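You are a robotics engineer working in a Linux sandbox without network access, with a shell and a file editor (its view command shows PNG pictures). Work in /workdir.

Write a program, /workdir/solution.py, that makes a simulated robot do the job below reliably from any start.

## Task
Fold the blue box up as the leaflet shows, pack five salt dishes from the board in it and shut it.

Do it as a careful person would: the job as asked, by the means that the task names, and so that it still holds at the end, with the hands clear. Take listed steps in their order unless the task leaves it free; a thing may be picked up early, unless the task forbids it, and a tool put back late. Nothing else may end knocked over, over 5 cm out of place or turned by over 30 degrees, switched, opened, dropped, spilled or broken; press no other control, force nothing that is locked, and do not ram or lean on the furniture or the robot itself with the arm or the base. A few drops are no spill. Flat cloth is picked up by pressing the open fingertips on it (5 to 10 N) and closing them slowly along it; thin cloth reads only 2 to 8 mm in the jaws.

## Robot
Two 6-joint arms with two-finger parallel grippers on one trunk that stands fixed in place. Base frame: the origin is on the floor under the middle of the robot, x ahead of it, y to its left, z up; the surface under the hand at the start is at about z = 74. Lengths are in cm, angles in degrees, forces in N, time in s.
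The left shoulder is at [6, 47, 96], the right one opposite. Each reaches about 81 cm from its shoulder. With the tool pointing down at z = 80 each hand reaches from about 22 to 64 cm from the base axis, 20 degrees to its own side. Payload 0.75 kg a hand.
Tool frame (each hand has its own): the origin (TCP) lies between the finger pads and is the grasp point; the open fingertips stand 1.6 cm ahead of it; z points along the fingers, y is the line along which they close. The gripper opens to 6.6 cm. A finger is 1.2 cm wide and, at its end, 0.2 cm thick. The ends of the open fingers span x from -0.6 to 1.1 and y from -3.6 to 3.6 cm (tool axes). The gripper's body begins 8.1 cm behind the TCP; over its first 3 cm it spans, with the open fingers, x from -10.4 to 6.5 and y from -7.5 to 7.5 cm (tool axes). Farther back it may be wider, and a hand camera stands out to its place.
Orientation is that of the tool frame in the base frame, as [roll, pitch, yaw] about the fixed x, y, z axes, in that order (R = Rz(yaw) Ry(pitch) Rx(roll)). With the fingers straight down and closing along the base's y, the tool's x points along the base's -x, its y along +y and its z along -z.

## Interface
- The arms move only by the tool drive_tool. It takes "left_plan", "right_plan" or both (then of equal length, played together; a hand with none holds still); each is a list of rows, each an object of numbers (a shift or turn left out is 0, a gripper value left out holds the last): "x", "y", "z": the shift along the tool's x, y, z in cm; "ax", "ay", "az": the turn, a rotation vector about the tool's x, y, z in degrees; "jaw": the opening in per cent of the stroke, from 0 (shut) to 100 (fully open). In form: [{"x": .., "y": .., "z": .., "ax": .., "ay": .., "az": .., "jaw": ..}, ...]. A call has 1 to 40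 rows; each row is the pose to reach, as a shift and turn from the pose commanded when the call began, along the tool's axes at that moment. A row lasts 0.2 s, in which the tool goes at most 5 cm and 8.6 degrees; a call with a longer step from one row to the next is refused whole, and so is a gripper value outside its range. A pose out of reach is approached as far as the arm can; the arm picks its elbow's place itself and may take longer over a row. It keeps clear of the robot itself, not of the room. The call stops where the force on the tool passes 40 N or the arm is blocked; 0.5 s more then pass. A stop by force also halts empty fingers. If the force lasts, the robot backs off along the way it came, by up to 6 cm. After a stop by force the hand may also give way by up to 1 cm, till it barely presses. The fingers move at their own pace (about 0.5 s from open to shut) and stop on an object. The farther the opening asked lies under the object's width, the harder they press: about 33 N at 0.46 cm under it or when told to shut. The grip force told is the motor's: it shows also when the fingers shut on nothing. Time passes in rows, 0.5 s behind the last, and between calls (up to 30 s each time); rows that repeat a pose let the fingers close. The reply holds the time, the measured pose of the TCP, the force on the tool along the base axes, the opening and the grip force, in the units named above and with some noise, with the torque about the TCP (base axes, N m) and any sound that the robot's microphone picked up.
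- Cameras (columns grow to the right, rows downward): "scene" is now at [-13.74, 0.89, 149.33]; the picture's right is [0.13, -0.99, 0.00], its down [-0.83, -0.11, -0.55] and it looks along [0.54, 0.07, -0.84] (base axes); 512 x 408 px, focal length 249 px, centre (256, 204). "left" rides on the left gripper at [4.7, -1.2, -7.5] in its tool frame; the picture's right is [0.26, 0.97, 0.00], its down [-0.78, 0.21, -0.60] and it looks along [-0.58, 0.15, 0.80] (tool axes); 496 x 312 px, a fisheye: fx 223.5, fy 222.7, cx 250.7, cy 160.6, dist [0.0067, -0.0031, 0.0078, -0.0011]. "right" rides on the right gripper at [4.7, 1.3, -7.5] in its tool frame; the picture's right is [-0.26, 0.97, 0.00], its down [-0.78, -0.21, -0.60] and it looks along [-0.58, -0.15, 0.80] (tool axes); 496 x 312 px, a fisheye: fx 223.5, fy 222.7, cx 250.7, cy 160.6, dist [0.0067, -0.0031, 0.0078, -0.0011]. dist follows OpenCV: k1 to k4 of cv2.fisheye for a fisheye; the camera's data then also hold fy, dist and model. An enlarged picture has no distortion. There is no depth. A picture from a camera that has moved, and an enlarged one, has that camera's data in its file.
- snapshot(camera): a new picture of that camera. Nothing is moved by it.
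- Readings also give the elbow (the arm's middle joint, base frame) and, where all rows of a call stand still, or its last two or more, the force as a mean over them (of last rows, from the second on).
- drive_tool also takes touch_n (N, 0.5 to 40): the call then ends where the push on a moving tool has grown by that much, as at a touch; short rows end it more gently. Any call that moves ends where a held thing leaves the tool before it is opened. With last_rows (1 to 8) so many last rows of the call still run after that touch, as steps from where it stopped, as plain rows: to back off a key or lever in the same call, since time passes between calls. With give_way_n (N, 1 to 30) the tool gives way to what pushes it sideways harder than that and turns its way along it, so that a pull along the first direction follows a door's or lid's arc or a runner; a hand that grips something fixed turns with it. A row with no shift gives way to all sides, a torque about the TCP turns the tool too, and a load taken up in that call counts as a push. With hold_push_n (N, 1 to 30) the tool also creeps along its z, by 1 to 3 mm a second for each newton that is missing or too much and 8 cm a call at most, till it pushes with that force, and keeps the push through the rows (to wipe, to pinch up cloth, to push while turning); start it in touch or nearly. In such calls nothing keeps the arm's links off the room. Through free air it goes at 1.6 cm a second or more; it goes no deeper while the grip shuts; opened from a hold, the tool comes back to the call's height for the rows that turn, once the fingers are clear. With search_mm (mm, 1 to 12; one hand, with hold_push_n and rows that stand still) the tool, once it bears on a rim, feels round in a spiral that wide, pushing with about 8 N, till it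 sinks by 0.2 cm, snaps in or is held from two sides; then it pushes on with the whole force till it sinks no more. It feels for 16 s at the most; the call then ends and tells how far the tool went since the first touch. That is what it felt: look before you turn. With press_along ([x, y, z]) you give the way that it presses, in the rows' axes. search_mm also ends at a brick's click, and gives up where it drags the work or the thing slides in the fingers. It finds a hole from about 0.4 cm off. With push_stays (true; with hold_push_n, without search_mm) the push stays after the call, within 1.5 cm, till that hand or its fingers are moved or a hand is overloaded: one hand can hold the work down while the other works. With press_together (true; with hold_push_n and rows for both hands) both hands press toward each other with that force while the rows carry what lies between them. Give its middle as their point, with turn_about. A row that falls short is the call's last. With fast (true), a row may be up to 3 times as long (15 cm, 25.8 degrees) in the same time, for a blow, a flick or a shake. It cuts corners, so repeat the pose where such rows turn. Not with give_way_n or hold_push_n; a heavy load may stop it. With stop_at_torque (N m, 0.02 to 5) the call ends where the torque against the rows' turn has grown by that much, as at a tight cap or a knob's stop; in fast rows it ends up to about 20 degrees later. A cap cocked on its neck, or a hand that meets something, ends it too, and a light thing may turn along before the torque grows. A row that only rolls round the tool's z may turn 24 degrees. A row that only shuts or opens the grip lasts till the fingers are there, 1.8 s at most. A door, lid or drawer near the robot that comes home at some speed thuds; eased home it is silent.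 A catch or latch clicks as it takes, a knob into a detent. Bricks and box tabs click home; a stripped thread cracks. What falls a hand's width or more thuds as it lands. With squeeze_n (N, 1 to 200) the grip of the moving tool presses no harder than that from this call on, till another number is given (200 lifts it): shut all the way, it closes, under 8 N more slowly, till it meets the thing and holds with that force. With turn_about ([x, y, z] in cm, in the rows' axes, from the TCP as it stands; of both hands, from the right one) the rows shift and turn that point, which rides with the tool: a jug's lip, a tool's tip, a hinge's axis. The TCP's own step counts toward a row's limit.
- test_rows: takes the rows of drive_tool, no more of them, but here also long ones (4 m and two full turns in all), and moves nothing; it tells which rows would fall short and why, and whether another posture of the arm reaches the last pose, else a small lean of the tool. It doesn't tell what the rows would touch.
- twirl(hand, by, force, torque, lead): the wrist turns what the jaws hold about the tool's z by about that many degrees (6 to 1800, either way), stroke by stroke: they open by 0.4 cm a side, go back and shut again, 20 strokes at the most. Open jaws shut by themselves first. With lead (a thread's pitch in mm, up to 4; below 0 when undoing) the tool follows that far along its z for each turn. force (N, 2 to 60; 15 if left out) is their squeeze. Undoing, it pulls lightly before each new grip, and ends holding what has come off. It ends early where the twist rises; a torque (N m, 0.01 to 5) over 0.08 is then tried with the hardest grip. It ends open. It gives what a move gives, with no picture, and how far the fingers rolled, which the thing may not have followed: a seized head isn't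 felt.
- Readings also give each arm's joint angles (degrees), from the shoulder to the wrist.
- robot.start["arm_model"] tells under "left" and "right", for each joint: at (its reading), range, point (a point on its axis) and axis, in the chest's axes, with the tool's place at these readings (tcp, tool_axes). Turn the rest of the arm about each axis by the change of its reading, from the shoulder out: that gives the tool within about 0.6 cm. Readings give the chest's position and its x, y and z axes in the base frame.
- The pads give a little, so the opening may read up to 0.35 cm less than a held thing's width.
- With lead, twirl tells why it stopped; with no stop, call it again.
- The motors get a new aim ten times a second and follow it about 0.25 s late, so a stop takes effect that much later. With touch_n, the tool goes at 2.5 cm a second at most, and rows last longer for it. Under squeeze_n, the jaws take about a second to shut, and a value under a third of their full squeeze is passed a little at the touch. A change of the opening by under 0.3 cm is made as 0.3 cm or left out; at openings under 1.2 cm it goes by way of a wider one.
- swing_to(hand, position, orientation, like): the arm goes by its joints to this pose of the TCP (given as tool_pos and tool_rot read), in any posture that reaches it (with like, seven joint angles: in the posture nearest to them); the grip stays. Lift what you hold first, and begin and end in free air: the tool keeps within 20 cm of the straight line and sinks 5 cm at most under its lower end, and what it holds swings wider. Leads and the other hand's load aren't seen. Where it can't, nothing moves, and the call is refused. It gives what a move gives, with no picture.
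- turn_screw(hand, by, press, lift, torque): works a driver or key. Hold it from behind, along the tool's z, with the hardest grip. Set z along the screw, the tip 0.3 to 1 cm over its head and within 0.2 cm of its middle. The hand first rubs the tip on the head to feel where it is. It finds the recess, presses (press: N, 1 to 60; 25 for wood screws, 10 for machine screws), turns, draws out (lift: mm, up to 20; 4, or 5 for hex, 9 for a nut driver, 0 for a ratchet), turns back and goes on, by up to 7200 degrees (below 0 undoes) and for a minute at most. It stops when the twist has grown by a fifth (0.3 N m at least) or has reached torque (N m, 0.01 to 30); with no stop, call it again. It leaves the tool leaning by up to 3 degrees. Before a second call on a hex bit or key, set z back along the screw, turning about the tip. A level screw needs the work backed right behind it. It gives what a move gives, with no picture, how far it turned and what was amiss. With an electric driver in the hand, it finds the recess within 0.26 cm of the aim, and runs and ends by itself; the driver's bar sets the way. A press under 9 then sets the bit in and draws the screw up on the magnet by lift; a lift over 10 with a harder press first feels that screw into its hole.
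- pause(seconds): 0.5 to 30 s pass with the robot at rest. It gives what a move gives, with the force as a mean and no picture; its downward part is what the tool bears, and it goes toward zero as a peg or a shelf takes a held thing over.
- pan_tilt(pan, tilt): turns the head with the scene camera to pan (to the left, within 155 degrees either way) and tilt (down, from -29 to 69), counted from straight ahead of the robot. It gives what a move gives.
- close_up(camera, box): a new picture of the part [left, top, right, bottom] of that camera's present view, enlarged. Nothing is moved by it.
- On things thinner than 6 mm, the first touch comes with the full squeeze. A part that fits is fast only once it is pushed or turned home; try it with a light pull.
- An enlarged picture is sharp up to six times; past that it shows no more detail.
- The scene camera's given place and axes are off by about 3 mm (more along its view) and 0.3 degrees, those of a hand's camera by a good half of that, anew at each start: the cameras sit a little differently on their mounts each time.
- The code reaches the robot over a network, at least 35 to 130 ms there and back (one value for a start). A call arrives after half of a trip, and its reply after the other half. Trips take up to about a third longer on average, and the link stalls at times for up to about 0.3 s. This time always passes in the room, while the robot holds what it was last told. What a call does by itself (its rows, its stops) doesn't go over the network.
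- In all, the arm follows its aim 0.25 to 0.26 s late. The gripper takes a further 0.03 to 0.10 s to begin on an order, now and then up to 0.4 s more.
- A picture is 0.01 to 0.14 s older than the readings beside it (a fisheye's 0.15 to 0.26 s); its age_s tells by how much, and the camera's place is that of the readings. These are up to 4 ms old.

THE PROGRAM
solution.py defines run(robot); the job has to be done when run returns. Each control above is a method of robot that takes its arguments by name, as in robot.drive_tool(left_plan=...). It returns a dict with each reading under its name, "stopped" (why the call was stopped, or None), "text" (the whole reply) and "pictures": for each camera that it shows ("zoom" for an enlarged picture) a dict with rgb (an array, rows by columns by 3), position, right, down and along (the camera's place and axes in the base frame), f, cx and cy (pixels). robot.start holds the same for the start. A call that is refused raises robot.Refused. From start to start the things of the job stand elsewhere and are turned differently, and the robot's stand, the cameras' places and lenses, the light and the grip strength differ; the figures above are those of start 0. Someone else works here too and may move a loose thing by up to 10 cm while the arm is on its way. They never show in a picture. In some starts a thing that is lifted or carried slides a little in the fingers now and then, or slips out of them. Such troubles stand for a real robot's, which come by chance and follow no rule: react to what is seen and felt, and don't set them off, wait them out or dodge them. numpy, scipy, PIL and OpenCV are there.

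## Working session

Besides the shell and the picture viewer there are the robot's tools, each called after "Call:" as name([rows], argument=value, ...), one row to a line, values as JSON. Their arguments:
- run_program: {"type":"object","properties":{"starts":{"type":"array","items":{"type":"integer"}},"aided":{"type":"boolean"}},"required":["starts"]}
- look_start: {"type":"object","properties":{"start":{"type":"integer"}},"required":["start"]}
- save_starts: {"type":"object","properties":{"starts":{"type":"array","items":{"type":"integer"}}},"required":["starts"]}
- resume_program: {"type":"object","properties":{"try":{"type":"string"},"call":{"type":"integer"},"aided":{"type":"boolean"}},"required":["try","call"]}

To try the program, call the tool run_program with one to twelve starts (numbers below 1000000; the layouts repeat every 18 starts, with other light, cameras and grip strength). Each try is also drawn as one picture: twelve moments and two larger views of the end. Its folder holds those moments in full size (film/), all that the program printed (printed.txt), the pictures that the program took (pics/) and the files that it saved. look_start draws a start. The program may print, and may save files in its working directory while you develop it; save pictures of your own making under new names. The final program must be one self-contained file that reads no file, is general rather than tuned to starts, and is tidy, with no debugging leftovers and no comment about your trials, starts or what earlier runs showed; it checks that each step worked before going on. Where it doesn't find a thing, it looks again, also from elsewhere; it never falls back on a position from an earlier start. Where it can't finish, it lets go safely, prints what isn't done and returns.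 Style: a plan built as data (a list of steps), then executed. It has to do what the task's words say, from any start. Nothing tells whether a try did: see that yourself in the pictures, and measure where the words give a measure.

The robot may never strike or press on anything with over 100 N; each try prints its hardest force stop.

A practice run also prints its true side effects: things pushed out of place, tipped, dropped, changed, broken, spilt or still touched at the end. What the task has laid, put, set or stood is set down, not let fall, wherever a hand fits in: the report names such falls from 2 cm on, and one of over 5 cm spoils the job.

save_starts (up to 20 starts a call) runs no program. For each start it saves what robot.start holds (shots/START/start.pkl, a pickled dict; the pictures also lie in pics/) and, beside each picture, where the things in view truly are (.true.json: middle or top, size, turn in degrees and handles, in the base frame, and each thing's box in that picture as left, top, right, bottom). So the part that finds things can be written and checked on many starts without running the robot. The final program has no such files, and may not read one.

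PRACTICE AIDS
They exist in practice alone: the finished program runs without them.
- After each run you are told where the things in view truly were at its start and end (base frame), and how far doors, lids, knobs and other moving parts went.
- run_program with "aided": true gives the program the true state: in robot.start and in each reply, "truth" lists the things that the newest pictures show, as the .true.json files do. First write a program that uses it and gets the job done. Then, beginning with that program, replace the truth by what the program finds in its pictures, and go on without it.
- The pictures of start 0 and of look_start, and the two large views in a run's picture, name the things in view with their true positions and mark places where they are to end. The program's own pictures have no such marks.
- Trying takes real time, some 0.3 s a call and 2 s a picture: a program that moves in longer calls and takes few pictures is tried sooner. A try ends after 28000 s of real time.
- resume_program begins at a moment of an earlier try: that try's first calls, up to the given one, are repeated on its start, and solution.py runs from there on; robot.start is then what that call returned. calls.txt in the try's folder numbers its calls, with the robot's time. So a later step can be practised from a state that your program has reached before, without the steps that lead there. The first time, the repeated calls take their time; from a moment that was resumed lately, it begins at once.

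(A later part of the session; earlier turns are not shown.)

```bash
cd /workdir && cat src/e_watch.py src/e_rig.py
```

```text
# ---------------------------------------------------------------- looking

class Watcher(Rig):
    """The arms with what the cameras tell of the table."""

    def __init__(self, robot):
        super().__init__(robot)
        self.table, self.box, self.board, self.leaflet = 74.0, None, None, None
        self.loose, self.packed = [], []        # dishes on the table or the board, and dishes in the box's axes
        self.clutter = np.zeros((0, 3))         # what else lies about
        self.board_home = None                  # where the board lay at first
        self.locked = []                        # the creases that cannot turn any more
        self.things = np.zeros((1, 3))          # points of all that the hands and the box must keep off
        self.scene_error = np.zeros(6)
        self.scene = self.scene_view(robot.start["pictures"]["scene"])

    def note(self, *what):
        pass

    def check(self, side):
        pass

    def scene_view(self, picture):
        return View(picture, camera_frame(picture) @ nudge(self.scene_error))

    def overview(self):
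        self.scene = self.scene_view(self.robot.snapshot(camera="scene")["pictures"]["scene"])
        return self.scene

    def zoom(self, points, margin=3.0):
        """An enlarged picture from the scene camera that holds these points."""
        pixels, size = self.scene.project(points), vec(*self.scene.rgb.shape[1::-1])
        border = margin * self.scene.focal[0] / np.linalg.norm(np.mean(points, 0) - self.scene.pose[:3, 3])
        half = size / 2 * np.clip(((np.ptp(pixels, axis=0) + 2 * border) / size).max(), 1 / 6, 1)
        middle = np.clip((pixels.min(0) + pixels.max(0)) / 2, half, size - half)
        part = [int(v) for v in np.r_[middle - half, middle + half]]
        return self.scene_view(self.robot.close_up(camera="scene", box=part)["pictures"]["zoom"])

    def hand_view(self, side):
        self.wait(0.5)
        arm = self.arms[side]
        return View(self.robot.snapshot(camera=side)["pictures"][side], arm.eye(arm.joints))

    def take_stock(self, without=None, board=True):
        dishes = [dish for dish in self.loose if dish is not without] + [self.box.at(*dish) for dish in self.packed]
        movable = [apply(self.board, BOARD_POINTS)] + [dish + DISH_POINTS for dish in dishes]
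        self.things = np.concatenate([self.clutter, apply(self.leaflet, LEAFLET_POINTS)] + movable * board)

    def dishes_in(self, view):
        """The dishes that a view shows, each on the level of what it stands on."""
        eye, dishes = view.pose[:3, 3], find_dishes(view, self.board[2, 3])
        for k, dish in enumerate(dishes):
            if np.any(np.abs(apply(inverse(self.board), dish)[:2]) > BOARD_SIZE[:2] / 2):
                sight = dish + 0.72 * DISH_HEIGHT * Z_AXIS - eye
                dishes[k] = dish + sight * (self.table + CARD - dish[2]) / sight[2]
        return dishes

    def count_dishes(self):
        """See where the board lies, which dishes are in the box and where the others stand."""
        around = np.r_[apply(self.board, BOARD_POINTS), self.box.at(0, HALF_Y, 0)[None],
                       self.box.at(0, -HALF_Y, 0)[None]]
        for margin in (9, 20):
            view = self.zoom(around, margin)
            self.board = find_board(view, self.table, self.board[:3, 3])
            dishes = self.dishes_in(view)
            if len(dishes) == DISH_COUNT:
                break
        local = [apply(inverse(self.box.pose), dish) for dish in dishes]
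        inside = [abs(x) < HALF_X and abs(y) < HALF_Y for x, y, _ in local]
        self.packed = [dish for dish, packed in zip(local, inside) if packed]
        self.loose = [dish for dish, packed in zip(dishes, inside) if not packed]
        self.take_stock()

    def track_box(self, views, expect, far):
        """Fit the box to some views; tells by how much the first of them disagrees with it."""
        evidence = [Evidence(view, self.box.pose[:3, 3], apply(self.leaflet, LEAFLET_OUTLINE)) for view in views]
        self.box = follow_box(self.box, evidence, expect, self.locked, far)
        return evidence[0].misfit(self.box)

    def look(self, expect=None):
        """See where the box lies and how it is folded; `expect` are the angles that the last step should have left."""
        far, expect = False, expect or {}
        for allowed in (14, 14, 25, 40, 40):
            before, card = self.box.pose, np.r_[self.box.points()[0], self.box.folded(expect).points()[0]]
            near = [side for side, arm in self.arms.items() if expect and cdist(card, [arm.tip()[:3, 3]]).min() < 14]
            views = [self.zoom(card, 14 if far else 3)] + [self.hand_view(side) for side in near]
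            agrees = self.track_box(views, expect, far) < allowed
            if agrees and not far and apart(before, self.box.pose)[0] < 2.5:
                return
            far = not agrees and not far
        raise Trouble("the box is not seen as it should be")
# ---------------------------------------------------------------- moving

FREE, LOADED, PRESSING = np.ones(6), vec(0, 1, 1, 0, 0, 0), np.zeros(6)     # the joints that correct their aims
ROW_KEYS = ("x", "y", "z", "ax", "ay", "az")
OTHER = {"left": "right", "right": "left"}

# A place on a hand's way: the fingertips' frame, the opening, the push, and the box's shape at that moment.
Way = namedtuple("Way", "pose gap force box", defaults=(np.zeros(3), None))


class Blocked(Trouble):
    """A move was stopped on its way."""


def plan_rows(arm, aims, gaps):
    """The rows for these aims, long steps split, and for each row the aim that it leads to."""
    rows, index, last = [], [], arm.command
    for k, (q, gap) in enumerate(zip(aims, gaps)):
        pose = arm.tool(q)
        distance, angle = apart(last, pose)
        count = int(max(distance / 4.7, angle / 8.2)) + 1
        for part in range(1, count + 1):
            step = inverse(arm.command) @ blend(last, pose, part / count)
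            rows.append(dict(zip(ROW_KEYS, map(float, np.r_[step[:3, 3], rotvec(step[:3, :3])])),
                             jaw=float(np.clip(100 * gap / STROKE, 0, 100))))
            index.append(k)
        last = pose
    return rows, index


class Rig:
    """Both arms, moved one at a time along tracks of (readings, opening, push)."""

    def __init__(self, robot):
        self.robot = robot
        self.arms = {side: Arm(side, robot.start) for side in SIDES}
        self.heard, self.slipped = "", False

    def take(self, reply):
        for arm in self.arms.values():
            arm.read(reply)
        self.heard += "".join(re.findall(r"heard:(.*)", reply["text"]))

    def wait(self, seconds):
        self.take(self.robot.pause(seconds=seconds))

    def drive(self, side, track, mode):
        """One call. Returns the number of the track's points that were reached."""
        arm = self.arms[side]
        path, gaps, forces = zip(*track)
        aims, before = arm.aims(path, forces), arm.joints
        rows, index = plan_rows(arm, aims, gaps)
        reply = self.robot.drive_tool(**{side + "_plan": rows})
        self.take(reply)
        short = re.search(r"out of reach.*?row (\d+)", reply["text"])
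        if not reply["stopped"] and not short:
            arm.command, arm.opening, arm.push = arm.tool(aims[-1]), gaps[-1], forces[-1]
            arm.learn(before, mode)
            return len(track)
        self.slipped = "left the tool" in (reply["stopped"] or "")
        row = short or re.search(r"row (\d+)", reply["stopped"])
        last = index[min(int(row.group(1)), len(index)) - 1] if row else len(track) - 1
        arm.goal, arm.opening, arm.push = arm.joints, gaps[last], np.zeros(3)
        arm.command = arm.tool(arm.joints + arm.lead(arm.joints))
        if reply["stopped"]:
            for each in self.arms.values():
                each.resign()
        if short:
            raise Blocked(f"the {side} hand cannot reach its way")
        return int(np.argmin([apart(arm.tip(q), arm.tip())[0] for q in path[:last + 1]]))

    def play(self, side, track, mode, stops=2):
        """Follow a track; after a stop by force the other hand takes up its work again and the rest goes slower."""
        while track:
            done = self.drive(side, track[:34], mode)
            stopped, track = done < len(track[:34]), track[done:]
            if stopped:
                other = self.arms[OTHER[side]]
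                self.drive(OTHER[side], [(other.goal, other.opening, share * other.push) for share in (0.3, 0.7, 1)],
                           PRESSING)
                if self.slipped and self.arms[side].gap < 0.08:
                    raise Blocked(f"the card slips from the {side} hand")
                stops -= 0.3 if self.slipped else 1
                if stops < 0:
                    raise Blocked(f"the {side} hand meets too much force")
            if stopped and not self.slipped:
                starts = [self.arms[side].goal] + [point[0] for point in track]
                track = [(q, *point[1:]) for start, point in zip(starts, track)
                         for q in ((start + point[0]) / 2, point[0])]

    def track(self, side, ways, speed):
        arm = self.arms[side]
        last, q, track = Way(arm.tip(arm.goal), arm.opening, arm.push), arm.goal, []
        for way in ways:
            distance, angle = apart(last.pose, way.pose)
            seconds = max(distance / speed, angle / 25, abs(way.gap - last.gap) / 8,
                          np.linalg.norm(way.force - last.force) / 20)
            for t in np.linspace(0, 1, max(1, int(np.ceil(seconds / 0.2))) + 1)[1:]:
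                q = arm.joints_for(blend(last.pose, way.pose, t))
                if q is None:
                    raise Blocked(f"the {side} hand cannot reach its way")
                track.append((q, last.gap + t * (way.gap - last.gap), last.force + t * (way.force - last.force)))
            last = way
        return track

    def go(self, side, ways, speed=10.0, mode=FREE, settle=0, dwell=0):
        """Move straight from way to way; returns by how much the fingertips miss the last one."""
        arm, track = self.arms[side], self.track(side, ways, speed)
        self.play(side, track + track[-1:] * dwell, mode)
        for _ in range(settle):
            if apart(arm.tip(), ways[-1].pose)[0] > 0.1:
                self.play(side, track[-1:], mode)
        return arm.tip()[:3, 3] - ways[-1].pose[:3, 3]


# ---------------------------------------------------------------- keeping clear

PLATE_EDGE, PLATE_TOP = 17.5, 83.3      # the plate that the arms stand on
AMPLE = 1.5                             # clearance that counts as enough
ARM_GUARD = 1.8                         # the further room that the robot keeps around the other forearm


def arm_cloud(arm, ways):
    """What an arm takes up along its ways: points of the hand and of the forearm's axis."""
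    return (np.concatenate([apply(way.pose, hand_points(way.gap)) for way in ways]),
            np.concatenate([arm.limbs(arm.joints_for(way.pose)) for way in ways]))


def clearance(arm, ways, table, things, other=None, touched=(), needed=-np.inf, guard=ARM_GUARD):
    """The least room that an arm has along its ways, in cm, its ease counted in; ends early once below `needed`.
    `things` are points to keep off, `other` is the other arm's cloud; the fingers may meet the `touched` panels."""
    least = AMPLE
    postures = [arm.joints_for(way.pose) for way in ways]
    if any(q is None for q in postures):
        return -np.inf
    least = min(least, AMPLE * min(arm.ease(q) for q in postures))
    for way, q in zip(ways, postures):
        if least < needed:
            break
        limbs, points = arm.limbs(q), apply(way.pose, hand_points(way.gap))
        middle = apply(way.pose, (0, 0, -10))
        true_and_read = np.r_[points, apply(arm.tool(q) @ TIP, hand_points(way.gap))]
        rooms = [np.maximum(true_and_read[:, 0] - PLATE_EDGE, true_and_read[:, 2] - PLATE_TOP).min() - 0.7,
                 points[-len(BODY):, 2].min() - table]
        cloud = things if other is None else np.r_[things, other[0]]
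        near = cloud[np.linalg.norm(cloud - middle, axis=1) < 16]
        if len(near):
            rooms.append(np.min(hand_distance(way.pose, way.gap, near)))
        if other is not None:
            rooms.append(np.min(hand_distance(way.pose, way.gap, other[1])) - LINK_RADIUS - guard)
            rooms.append(cdist(limbs, other[0][::3]).min() - LINK_RADIUS - guard)
            rooms.append(cdist(limbs, other[1]).min() - 2 * LINK_RADIUS - guard)
        rooms.append(cdist(limbs, things[::3]).min() - LINK_RADIUS)
        if way.box is not None:
            card, meant = way.box.points(touched)
            fingers, body = hand_distance(way.pose, way.gap, card)
            grace = 0.0 if not touched else 0.2 if touched[0] == "floor" else 1.0
            rooms += [body.min(), fingers[~meant].min() + grace]
        least = min(least, *rooms)
    return least
```

```bash
cd /workdir && ls runs/126_start111/pics | sed -n 150,282p | tr '\n' ' '; echo; cat dev/sheet.py; cat src/d_with_track.py
```

```text
286_zoom.png 295_zoom.json 295_zoom.png 297_left.json 297_left.png 299_right.json 299_right.png 302_zoom.json 302_zoom.png 309_zoom.json 309_zoom.png 311_left.json 311_left.png 313_right.json 313_right.png 318_zoom.json 318_zoom.png 325_zoom.json 325_zoom.png 327_zoom.json 327_zoom.png 334_zoom.json 334_zoom.png 343_zoom.json 343_zoom.png 345_left.json 345_left.png 347_right.json 347_right.png 351_zoom.json 351_zoom.png 359_zoom.json 359_zoom.png 362_zoom.json 362_zoom.png 367_zoom.json 367_zoom.png 377_zoom.json 377_zoom.png 379_left.json 379_left.png 381_right.json 381_right.png 383_zoom.json 383_zoom.png 388_zoom.json 388_zoom.png 395_zoom.json 395_zoom.png 397_left.json 397_left.png 399_right.json 399_right.png 401_zoom.json 401_zoom.png 407_zoom.json 407_zoom.png 409_left.json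 409_left.png 411_right.json 411_right.png 414_zoom.json 414_zoom.png 421_zoom.json 421_zoom.png 435_zoom.json 435_zoom.png 437_left.json 437_left.png 439_right.json 439_right.png 443_zoom.json 443_zoom.png 449_zoom.json 449_zoom.png 470_zoom.json 470_zoom.png 472_left.json 472_left.png 474_right.json 474_right.png 477_zoom.json 477_zoom.png 479_zoom.json 479_zoom.png 485_zoom.json 485_zoom.png 505_zoom.json 505_zoom.png 507_left.json 507_left.png 509_right.json 509_right.png 513_zoom.json 513_zoom.png 515_zoom.json 515_zoom.png 520_zoom.json 520_zoom.png 541_zoom.json 541_zoom.png 543_left.json 543_left.png 545_right.json 545_right.png 548_zoom.json 548_zoom.png 550_zoom.json 550_zoom.png 555_zoom.json 555_zoom.png 576_zoom.json 576_zoom.png 578_left.json 578_left.png 580_right.json 580_right.png 583_zoom.json 583_zoom.png 589_zoom.json 589_zoom.png 596_zoom.json 596_zoom.png 597_zoom.json 597_zoom.png 598_zoom.json 598_zoom.png 599_zoom.json 599_zoom.png 606_zoom.json 606_zoom.png 607_zoom.json 607_zoom.png 
exec(open('/workdir/dev/lib.py').read())
import glob
run=sorted(glob.glob('/workdir/runs/*'))[-1] if len(sys.argv)<2 or sys.argv[1]=='-' else '/workdir/runs/'+sys.argv[1]
f=sorted(glob.glob(run+'/p[0-9]*.png'))
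if len(sys.argv)>2: f=[run+'/p%03d.png'%int(i) for i in sys.argv[2].split(',')]
if not f: cv2.imwrite('/workdir/v/a.png',np.zeros((8,8,3),np.uint8))
if f: cv2.imwrite('/workdir/v/a.png',sheet([cv2.imread(x) for x in f],4 if len(f)>6 else 3,0.75 if len(f)>6 else 0.9))
print(run)
# ---------------------------------------------------------------- following the box

def rim_samples(spacing=0.55):
    """Points along the panels' edges, each crease once: panel, point, direction, and whether it is on the crease."""
    rows = []
    for k, (name, (parent, point, axis, outline)) in enumerate(PANELS.items()):
        corners = np.array(outline, float)
        for a, b in zip(corners, np.roll(corners, -1, 0)):
            count = int(np.linalg.norm(b - a) / spacing)
            for p in (a + (b - a) * (i + 0.5) / count for i in range(count)):
                beside = p + 0.1 * np.array([(1, 0), (-1, 0), (0, 1), (0, -1)])
                joined = [other for other in PANELS if other != name and on_panel(other, beside).any()]
                if not joined or parent in joined:
                    rows.append([k, *p, CARD / 2, *unit(b - a), 0, bool(joined)])
    rows = np.array(rows)
    return rows[:, 0].astype(int), rows[:, 1:4], rows[:, 4:7], rows[:, 7] > 0


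def face_corners():
    """The panels' outlines in short pieces, since a fisheye bends them: panel and point."""
    rows = []
    for k, (_, _, _, outline) in enumerate(PANELS.values()):
        corners = np.array(outline, float)
        for a, b in zip(corners, np.roll(corners, -1, 0)):
            rows += [[k, *p, 0] for p in np.linspace(a, b, int(np.linalg.norm(b - a) / 2.5) + 1, endpoint=False)]
    return np.array(rows)[:, 0].astype(int), np.array(rows)[:, 1:]


RIM_PANEL, RIM_POINT, RIM_ALONG, RIM_CREASE = rim_samples()
FACE_PANEL, FACE_POINT = face_corners()
FACE_STARTS = np.flatnonzero(np.diff(FACE_PANEL)) + 1


class Evidence:
    """What a view tells for and against a shape of the box. Grey, the colour of the robot, tells nothing."""

    def __init__(self, view, middle, leaflet):
        self.view, self.eye, self.weight = view, view.pose[:3, 3], 1.0 if view.dist is None else 0.4
        scale = min(view.focal[0] / np.linalg.norm(middle - self.eye), 16.0)
        hue, light = [cv2.GaussianBlur(layer, (0, 0), 0.7) for layer in (view.hue, view.colour.max(2))]
        card = cv2.morphologyEx(np.clip((hue - 0.11) / 0.1, 0, 1), cv2.MORPH_CLOSE, disc(3))
        printed = cv2.fillPoly(np.zeros(hue.shape, np.float32), [np.int32(view.project(leaflet))], 1)
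        plain = np.maximum(np.clip((-0.07 - hue) / 0.05, 0, 1) * np.clip((light - 65) / 30, 0, 1),
                           printed * (light > 170))
        self.area = np.float32(card * (1 - printed) - plain * (1 - card)) / scale ** 2
        self.within = cv2.erode(card, disc(2)) * (1 - printed)
        smooth = cv2.GaussianBlur(np.log(view.colour + 20), (0, 0), 0.6)
        down, right = [slope * self.within[..., None] for slope in np.gradient(smooth, axis=(0, 1))]
        products = np.dstack([(a * b).mean(2) for a, b in ((down, down), (right, right), (down, right))])
        self.grain = cv2.GaussianBlur(products, (0, 0), 1.2)

    def covered(self, frames, eyes):
        """The card that the panels cover less the table that they cover, in square cm."""
        corners = place(frames, FACE_PANEL, FACE_POINT + np.outer(eyes[FACE_PANEL, 2] > 0, CARD * Z_AXIS))
        mask = np.zeros(self.area.shape, np.uint8)
        for outline in np.split(np.int32(16 * np.clip(self.view.project(corners), -3e3, 3e3) - 8), FACE_STARTS):
            cv2.fillPoly(mask, [outline], 1, shift=4)
        return cv2.mean(self.area, mask)[0] * cv2.countNonZero(mask)

    def edges(self, frames, eyes):
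        """How well the panels' unhidden edges agree with the lines within the card."""
        points = place(frames, RIM_PANEL, RIM_POINT)
        pixels = self.view.project(points)
        keep = np.flatnonzero(self.view.holds(pixels))
        keep = keep[self.within[pixels[keep, 1].astype(int), pixels[keep, 0].astype(int)] > 0.5]
        sights = (points[keep] - self.eye) @ frames[:, :3, :3]
        share = (CARD / 2 - eyes[:, 2:]) / np.where(sights[..., 2] == 0, 1e-9, sights[..., 2])
        cell = np.clip((eyes[:, None, :2] + share[..., None] * sights[..., :2] + (17, 19)) * GRID, 0,
                       np.array(PANEL_MASKS.shape[1:]) - 1).astype(int)
        before = (share > 0) & ((1 - share) * np.linalg.norm(sights[0], axis=1) > 0.4)
        keep = keep[~(before & PANEL_MASKS[np.arange(len(frames))[:, None], cell[..., 0], cell[..., 1]]).any(0)]
        if not len(keep):
            return 0.0
        ahead = place(frames, RIM_PANEL[keep], RIM_POINT[keep] + 0.1 * RIM_ALONG[keep])
        u, v = unit(self.view.project(ahead) - pixels[keep]).T
        grain = cv2.remap(self.grain, np.float32(pixels[keep] - 0.5)[None], None, cv2.INTER_LINEAR)[0]
        across = np.sqrt(np.maximum(grain[:, 0] * u * u + grain[:, 1] * v * v - 2 * grain[:, 2] * u * v, 0))
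        return (across / (across + 0.08) - np.where(RIM_CREASE[keep], 0.15, 0.3)).sum()

    def score(self, frames, edges=0.5):
        eyes = np.einsum("kji,kj->ki", frames[:, :3, :3], self.eye - frames[:, :3, 3])
        return self.weight * (self.covered(frames, eyes) + edges * self.edges(frames, eyes))

    def misfit(self, box):
        """The area in which the picture and the box's outline disagree."""
        return np.maximum(self.area, 0).sum() - self.score(box.stack(), 0) / self.weight


CREASE_RANGES = {"side": (-5, 115), "ear": (-70, 115), "front": (-5, 100), "top": (-10, 110), "inner": (-10, 115),
                 "back": (-5, 100), "lid": (-10, 105), "wing": (-20, 115), "tuck": (-25, 115)}
CHAINS = (("front", "top"), ("top", "inner"), ("back", "lid"), ("lid", "tuck"))


def follow_box(box, evidence, expect, locked, far):
    """The place and shape of the box that fit the evidence best. Creases keep their angles, or take the expected
    ones, unless the pictures speak against it. A state is the shift in x and y, the turn, and the angles."""
    old, new = [vec(0, 0, 0, *[each.angles[name] for name in CREASES]) for each in (box, box.folded(expect))]
    loose = np.array([bool(expect)] * 3 + [name in expect for name in CREASES])
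    low, high = np.array([(-15, 15), (-15, 15), (-60, 60)] + [CREASE_RANGES[name.split()[-1]] for name in CREASES]).T
    ways = np.diag([1, 1, 4] + [10] * len(CREASES))
    turns = {name: way for name, way in zip(CREASES, ways[3:]) if name not in locked}
    placing, folding, worked = ways[:3], list(turns.values()), [way for name, way in turns.items() if name in expect]
    pairs = [turns[a] - share * turns[b] for a, b in CHAINS if a in turns for share in (1, 2)]

    def shape(x):
        return Box(box.pose @ frame(rot_z(x[2]), (*x[:2], 0)), zip(CREASES, x[3:]))

    def rated(x):
        frames, change = shape(x).stack(), np.minimum(np.abs(x - new), np.abs(x - old)) / ways.diagonal()
        doubt = np.where(loose, 0.25 * np.log1p((change / 1.2) ** 2), 0.8 * np.log1p((change / 0.3) ** 2))
        return sum(each.score(frames) for each in evidence) - doubt.sum(), tuple(x)

    def attempt(best, moves):
        return max([best] + [rated(x) for x in best[1] + moves if np.all((x >= low) & (x <= high))])

    def scan(best, ways, reach, step):
        for way in ways:
            best = attempt(best, np.outer(np.arange(-reach, reach + step / 2, step), way))
        return best

    def climb(best, ways, sizes):
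        for size in sizes:
            was = -np.inf
            while best[0] > was + 0.05:
                was = best[0]
                for way in ways:
                    best = attempt(best, np.outer((-size, size), way))
        return best

    best = max(rated(new), rated(old))
    if far:
        best = attempt(best, np.array(list(product(*[np.arange(-12, 13, 3)] * 2, (-6, -3, 0, 3, 6)))) @ placing)
    starts = {best, climb(best, placing, (2.4, 0.8, 0.3))}
    best = max(climb(scan(start, worked, 15, 0.35), [*folding, *placing], (0.3,)) for start in starts)
    if expect or far:
        best = scan(climb(best, [*worked, *placing], (0.15,)), [*folding, *pairs], 10 if far else 3.6, 0.4)
        best = scan(climb(best, [*pairs, *folding], (0.15,)), worked, 15, 0.35)
    best = climb(climb(best, [*ways, *pairs], (0.15,)), [*placing, *worked], (0.06,))
    return shape(vec(*best[1]))
```

```bash
cd /workdir && python3 - <<'E'
import cv2,numpy as np
d='runs/126_start111/pics/'
names=['421_zoom','435_zoom','437_left','439_right','449_zoom','470_zoom','472_left','474_right','477_zoom','505_zoom','507_left','509_right']
ims=[]
for n in names:
    im=cv2.imread(d+n+'.png'); im=cv2.resize(im,(480,340)); cv2.putText(im,n,(5,20),0,0.6,(0,255,255),2); ims.append(im)
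cv2.imwrite('v/a.png',np.vstack([np.hstack(ims[i:i+4]) for i in (0,4,8)]))
E
```

```text
(no output)
```

View /workdir/v/a.png

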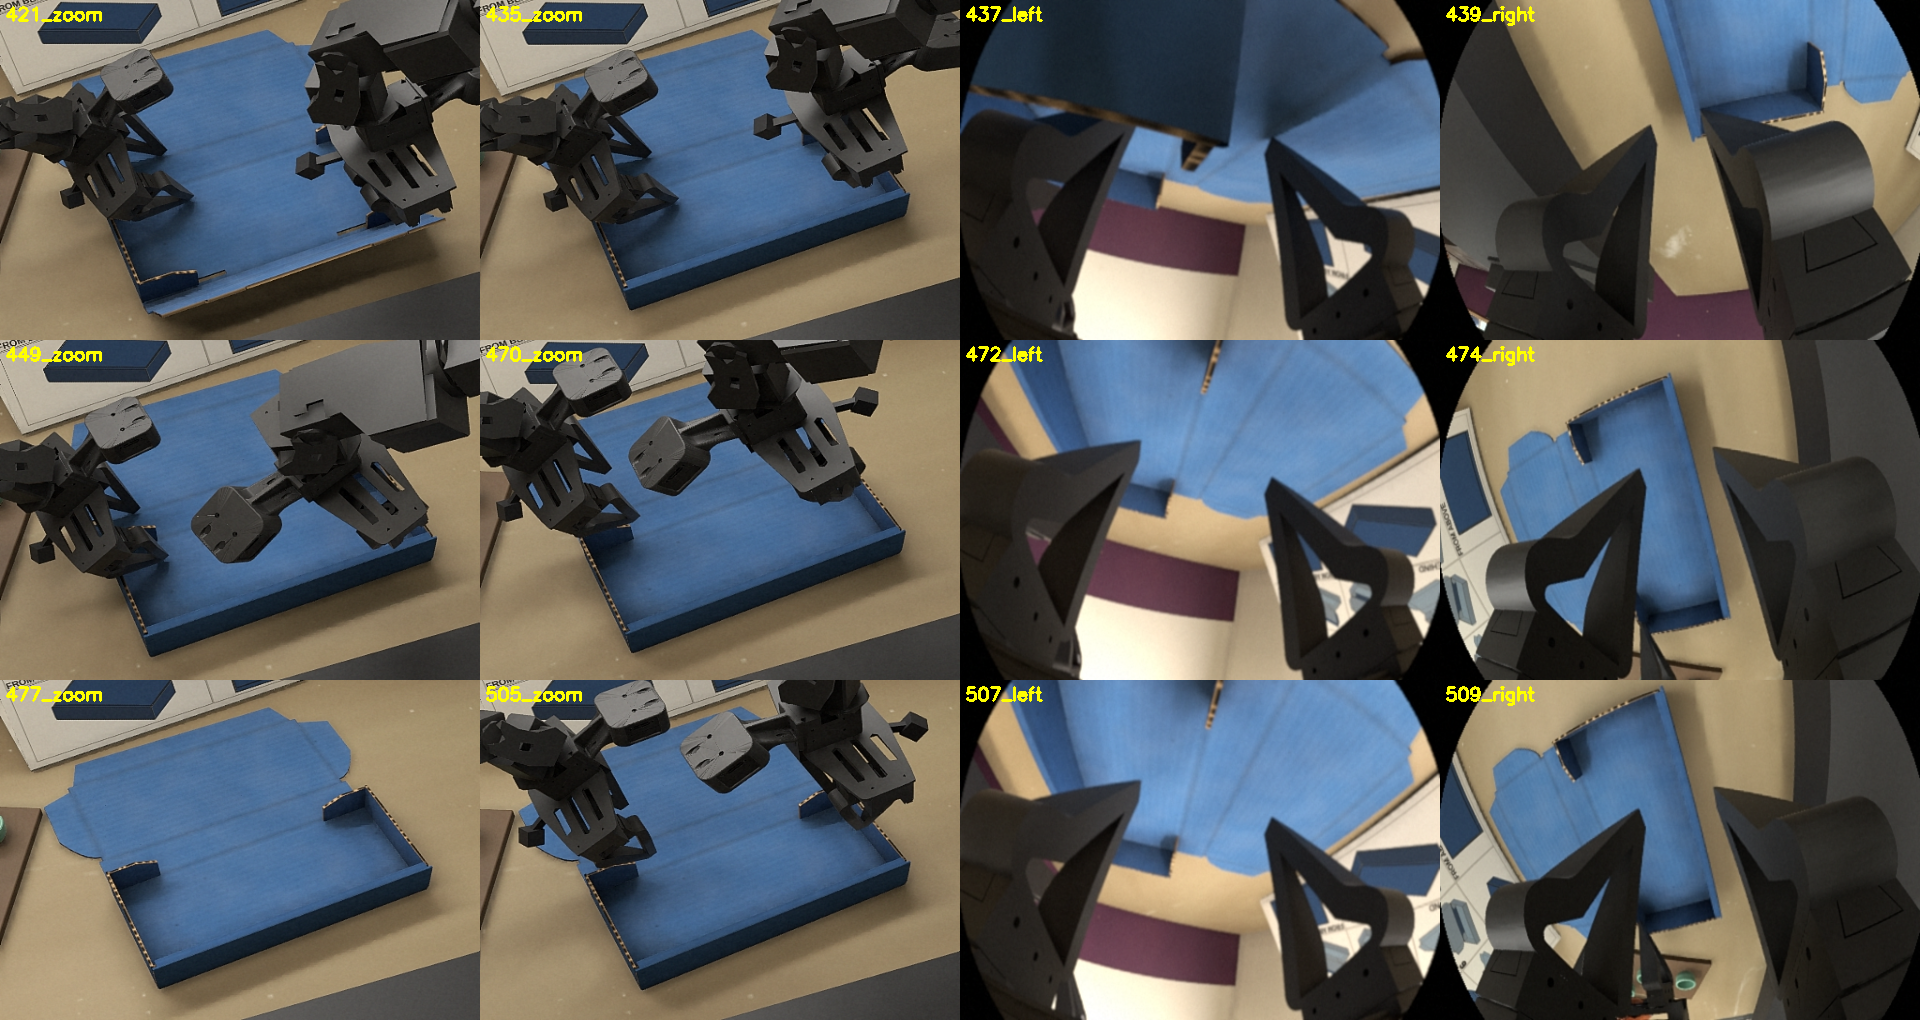

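```bash
cd /workdir && cat dev/lib.py | head -60; cat dev/h2.py | head -120; cat runs/126_start111/pics/435_zoom.json
```

```text
import glob, glob as _g
for _f in sorted(_g.glob('/workdir/src/[a-y]_*.py')): exec(compile(open(_f).read(),_f,'exec'))
import pickle, json, sys, time
np.set_printoptions(suppress=True,precision=2,linewidth=200)
def sheet(ims,cols,scale=1.0):
    h=max(i.shape[0] for i in ims); w=max(i.shape[1] for i in ims)
    rows=(len(ims)+cols-1)//cols
    o=np.zeros((rows*h,cols*w,3),np.uint8)
    for k,i in enumerate(ims):
        o[k//cols*h:k//cols*h+i.shape[0],k%cols*w:k%cols*w+i.shape[1]]=i
    if scale!=1: o=cv2.resize(o,None,fx=scale,fy=scale,interpolation=cv2.INTER_AREA if scale<1 else cv2.INTER_CUBIC)
    return o
def truth_of(s):
    th={'dishes':[]}
    for c in ['scene','left','right']:
        for t in json.load(open(f'/workdir/shots/{s}/pics/000_{c}.true.json'))['things']:
            if t['name']=='salt dish':
                if t['centre'] not in th['dishes']: th['dishes'].append(t['centre'])
            else: th[t['name']]=t
    return th
def start_of(s): return pickle.load(open(f'/workdir/shots/{s}/start.pkl','rb'))
def pic(run,n):
    f=glob.glob('/workdir/runs/%s*/pics/%03d_*.png'%(run,n))[0]; j=json.load(open(f[:-3]+'json')); j['rgb']=cv2.imread(f)[:,:,::-1]; return j
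exec(open('/workdir/dev/lib.py').read())
import builtins,os,traceback
_log=open('log.txt','w')
_det=open('detail.txt','w')
def detail(*a): builtins.print(*a,file=_det,flush=True)
def print(*a,**k): builtins.print(*a,file=_log,flush=True); detail(*a)
def things(r):
    T=r.get('truth') or []; return T['things'] if isinstance(T,dict) else T
class Counted:
    def __init__(s,robot,n=0): s.r=robot;s.n=n;s.start=robot.start;s.Refused=robot.Refused;s.T={};s.pics=[];s.dishes=[]
    def __getattr__(s,k):
        f=getattr(s.r,k)
        def call(**kw):
            s.n+=1; r=s.last=f(**kw)
            if k in('drive_tool','pause'): s.drove=r
            if k in('snapshot','close_up'):
                s.T.update({t['name']:t for t in things(r)}); s.dishes=[t for t in things(r) if t['name']=='salt dish']
            extra=[l.replace('heard: ','').replace(' hand out of reach, approached as far as the arm can',' OOR')[:150] for l in r['text'].split('\n') if k in('drive_tool','pause') and not l.startswith(("time_s","left_","right_","chest","head","left joints","right joints","stops so far","stopped in"))]
            if extra or r['stopped']: print('  NOTE',s.n,re.sub(r'stopped in row (\d+) \((\w)\w+ hand\): the (\w+).*',r'r\1 \2 \3',r['stopped'] or '')[:40],*extra)
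            return r
        return call
TN={'front wall':'front','wall top':'top','inner wall':'inner','back wall':'back','left lid wing':'left wing','right lid wing':'right wing','lid flap':'tuck'}
def short(n): return ''.join(w[0] for w in n.split()) if ' ' in n else n
def where(g,b=None): b=b or g.box; return '(%.1f %.1f %.0f)'%(*b.pose[:2,3],rotvec(b.pose[:3,:3])[2])
def true_angles(T): return {TN.get(n[9:],n[9:]):t['now'] for n,t in T.items() if 'now' in t and n.startswith('blue box')}
def true_pose(T,table):
    P=[];Q=[]
    for n,t in T.items():
        loc={'':(0,0),'left side':(0,HALF_Y),'right side':(0,-HALF_Y),'front':(-HALF_X,0),'back':(HALF_X,0)}.get(TN.get(n[9:],n[9:])) if n.startswith('blue box') else None
        if loc is not None: P.append(loc); Q.append((t.get('pivot') or t['centre'])[:2])
    if len(P)<2: return None
    P=np.array(P,float);Q=np.array(Q);a=P-P.mean(0);b=Q-Q.mean(0)
    R=rot_z(np.degrees(np.arctan2((a[:,0]*b[:,1]-a[:,1]*b[:,0]).sum(),(a*b).sum()))); p=Q.mean(0)-R[:2,:2]@P.mean(0)
    return frame(R,(*p,table))
def pack_view(v): return dict(rgb=v.rgb,f=v.focal[0],fy=v.focal[1],cx=v.centre[0],cy=v.centre[1],model='fisheye' if v.dist is not None else None,dist=v.dist),v.pose
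_k=[0]
class Dev(Job):
    cheat=False; verbose=False; record=True; held=False; mag=3.5; focus=(2,0,2); stepname=''
    def note(s,*w):
        if 1:
            (print if s.verbose or w[0] not in SIDES+('calibrated','landed','gap','lower') or w[0] in SIDES and w[2][0]<0.35 else detail)('  ',*[('%.1f %s'%(x[0],[v if isinstance(v,str) else np.round(v,1).tolist() if not (isinstance(v,tuple) and isinstance(v[0],str)) else v for v in x[1]]) if isinstance(x,tuple) else x) for x in w])
    def save(s,name=None):
        d={k:v for k,v in s.__dict__.items() if k not in ('robot','scene','cheat','verbose','held','record','focus','mag') and not callable(v)}
        d['scene_packed']=(dict(pack_view(s.scene)[0],rgb=np.zeros(s.scene.rgb.shape[:2]+(0,))),s.scene.pose)
        pickle.dump((d,s.robot.n),open((name or 'c%d'%s.robot.n)+'.pkl','wb'))
    def changes(s,A):
        t=' '.join('%s=%.0f'%(short(n),A[n]) for n in CREASES if n in A and abs(A[n]-s.shown.get(n,0))>2.5)
        s.shown.update({n:A[n] for n in A if abs(A[n]-s.shown.get(n,0))>2.5}); return t
    def peek(s,tag='',side=None,cam=None):
        s.robot.T={}; v=s.zoom(s.box.at(*s.focus)[None],57/s.mag/1.0*0.9)
        if cam: v=s.hand_view(cam)
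        _k[0]+=1; im=v.rgb[:,:,::-1].copy(); cv2.putText(im,'[%d] %s'%(s.robot.n,tag),(5,20),0,0.6,(0,0,255),2); cv2.imwrite('p%03d.png'%_k[0],im)
        shown,s.shown=s.shown,getattr(s,'dshown',{}); txt='  [%d] p%d %s %s'%(s.robot.n,_k[0],tag,s.changes(true_angles(s.robot.T))); s.dshown,s.shown=s.shown,shown
        if s.robot.T.get('blue box',{}).get('tilt',0)>2: txt+=' TILT %d'%s.robot.T['blue box']['tilt']
        if side: a=s.arms[side]; txt+=' tip %s F %s gap %.2f'%(apply(inverse(s.box.pose),a.tip()[:3,3]),np.round(getattr(s.robot,'drove',{}).get(side+'_contact_force',0)),a.gap)
        (detail if tag=='held' else print)(txt)
    def check(s,side):
        if s.held: s.peek('held',side=side)
    def track_box(s,views,expect,far):
        T=s.robot.T; prior=s.box; A=true_angles(T); pose=true_pose(T,s.table); mine=None
        if pose is not None:
            if not hasattr(s,'fudge'): s.fudge=s.box.pose[:2,3]-pose[:2,3]
            pose[:2,3]+=s.fudge
        s.known={**getattr(s,'known',prior.angles),**(expect or {}),**A}; true=Box(prior.pose if pose is None else pose,s.known); npiv=sum('blue box'+n in T for n in ('',' left side',' right side',' front wall',' back wall'))
        if s.record:
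            pickle.dump(dict(views=[pack_view(v) for v in views],prior=(prior.pose,prior.angles),expect=expect,true=(true.pose,true.angles),known=list(A),T=T,step=s.stepname,
                hands=[(a.tip(),a.gap,a.limbs(a.joints+a.offset)) for a in s.arms.values()],things=(s.board,s.leaflet,s.loose,s.packed)),open('d%04d.pkl'%s.robot.n,'wb'))
        err=''; ok=0
        if s.cheat: s.box=true
        else:
            t0=time.process_time(); ok=super().track_box(views,expect,far); s.cpu=getattr(s,'cpu',0)+time.process_time()-t0
            if T:
                d,a=apart(s.box.pose,true.pose)
                err=' '.join((['pose %.2f %.1f'%(d,a)] if npiv>2 and (d>0.5 or a>1.5) else [])+['%s %.0f/%.0f'%(short(n),s.box.angles[n],A[n]) for n in A if abs(s.box.angles[n]-A[n])>6 and (n in expect or abs(s.box.angles[n]-A[n])>10)])
                key=re.sub(r'[-\d./ ]','',err); err=' ERR '+err if err and key!=getattr(s,'errkey','') else ''; s.errkey=key
        show=true if npiv>2 else s.box
        d,a=apart(prior.pose,show.pose); txt=(where(s,show)+' ' if d>0.5 or a>2.5 else '')+s.changes(A if T else s.box.angles)+err
        if T.get('blue box',{}).get('tilt',0)>2: txt+=' TILT %d'%T['blue box']['tilt']
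        if ok>10: txt+=' MISFIT %d'%ok
        if txt: print('  [%d]'%s.robot.n,txt)
        return ok
    def look(s,expect=None):
        s.robot.T={}; super().look(expect)
    def carry_out(s,step):
        s.stepname=step.name
        if not s.meets(step.need): s.save('s%02d'%PLAN.index(step)); print('%d.%s c%d'%(PLAN.index(step),step.action[0],s.robot.n))
        super().carry_out(step)
    def count_dishes(s):
        super().count_dishes(); true=np.array([t['centre'][:2] for t in s.robot.dishes]).reshape(-1,2)
        mine=np.array([d[:2] for d in s.loose]+[s.box.at(*d)[:2] for d in s.packed]).reshape(-1,2)
        err=cdist(mine,true-0+getattr(s,'fudge',0)).min(1).round(1) if len(true) and len(mine) else ''
        txt='   dishes %d+%d %s'%(len(s.loose),len(s.packed),'err %.1f'%max(err) if len(err) and max(err)>0.6 else '')
        b=s.robot.T.get('board')
        if b:
            e=np.linalg.norm(s.board[:2,3]-getattr(s,'fudge',0)-b['centre'][:2]); y=abs((rotvec(s.board[:3,:3])[2]-b.get('yaw',0)+90)%180-90); detail('   board err %.1f %.0f'%(e,y))
            if e>1 or y>4: print('   BOARD ERR %.1f %.0f'%(e,y))
        if txt[:20]!=getattr(s,'dtxt',''): print(txt)
        s.dtxt=txt[:20]
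    def push_board(s,*a):
        w=getattr(s,a[1])(); super().push_board(*a); t=s.robot.T.get('board',{}); print('   wished',w[:2].round(1),'board',s.board[:2,3].round(1),rotvec(s.board[:3,:3])[2].round(),'true',t.get('centre','')[:2],t.get('yaw'))
    def survey(s):
        super().survey(); print('   box',where(s),'board',s.board[:2,3],rotvec(s.board[:3,:3])[2].round(),'leaflet',s.leaflet[:2,3],rotvec(s.leaflet[:3,:3])[2].round(),len(s.loose))
def load(robot,path,cls=None):
    g=(cls or Dev).__new__(cls or Dev)
    o,n=pickle.load(open(_g.glob('/workdir/runs/%s*/%s.pkl'%tuple(path.split('/')))[0],'rb'))
    p,pose=o.pop('scene_packed'); g.scene=View(dict(p,rgb=np.zeros(p['rgb'].shape[:2]+(3,),np.uint8)),pose)
    g.locked=list(TRAY) if o['box'].angles['back']>8 else []; g.board_home=shifted(o['board'],-o.get('pushed',0))
    g.__dict__.update(o); g.robot=Counted(robot,n); g.shown=dict(g.box.angles)
    return g
def fresh(robot,cls=None):
    c=Counted(robot); g=(cls or Dev)(c); g.shown={}; return g
{"position": [-13.41, -2.59, 150.31], "right": [-0.3334, -0.9428, -0.0001], "down": [-0.7142, 0.2526, -0.6527], "along": [0.6154, -0.2175, -0.7576], "f": 1059.2, "cx": 318.1, "cy": 129.4, "age_s": 0.026}
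```

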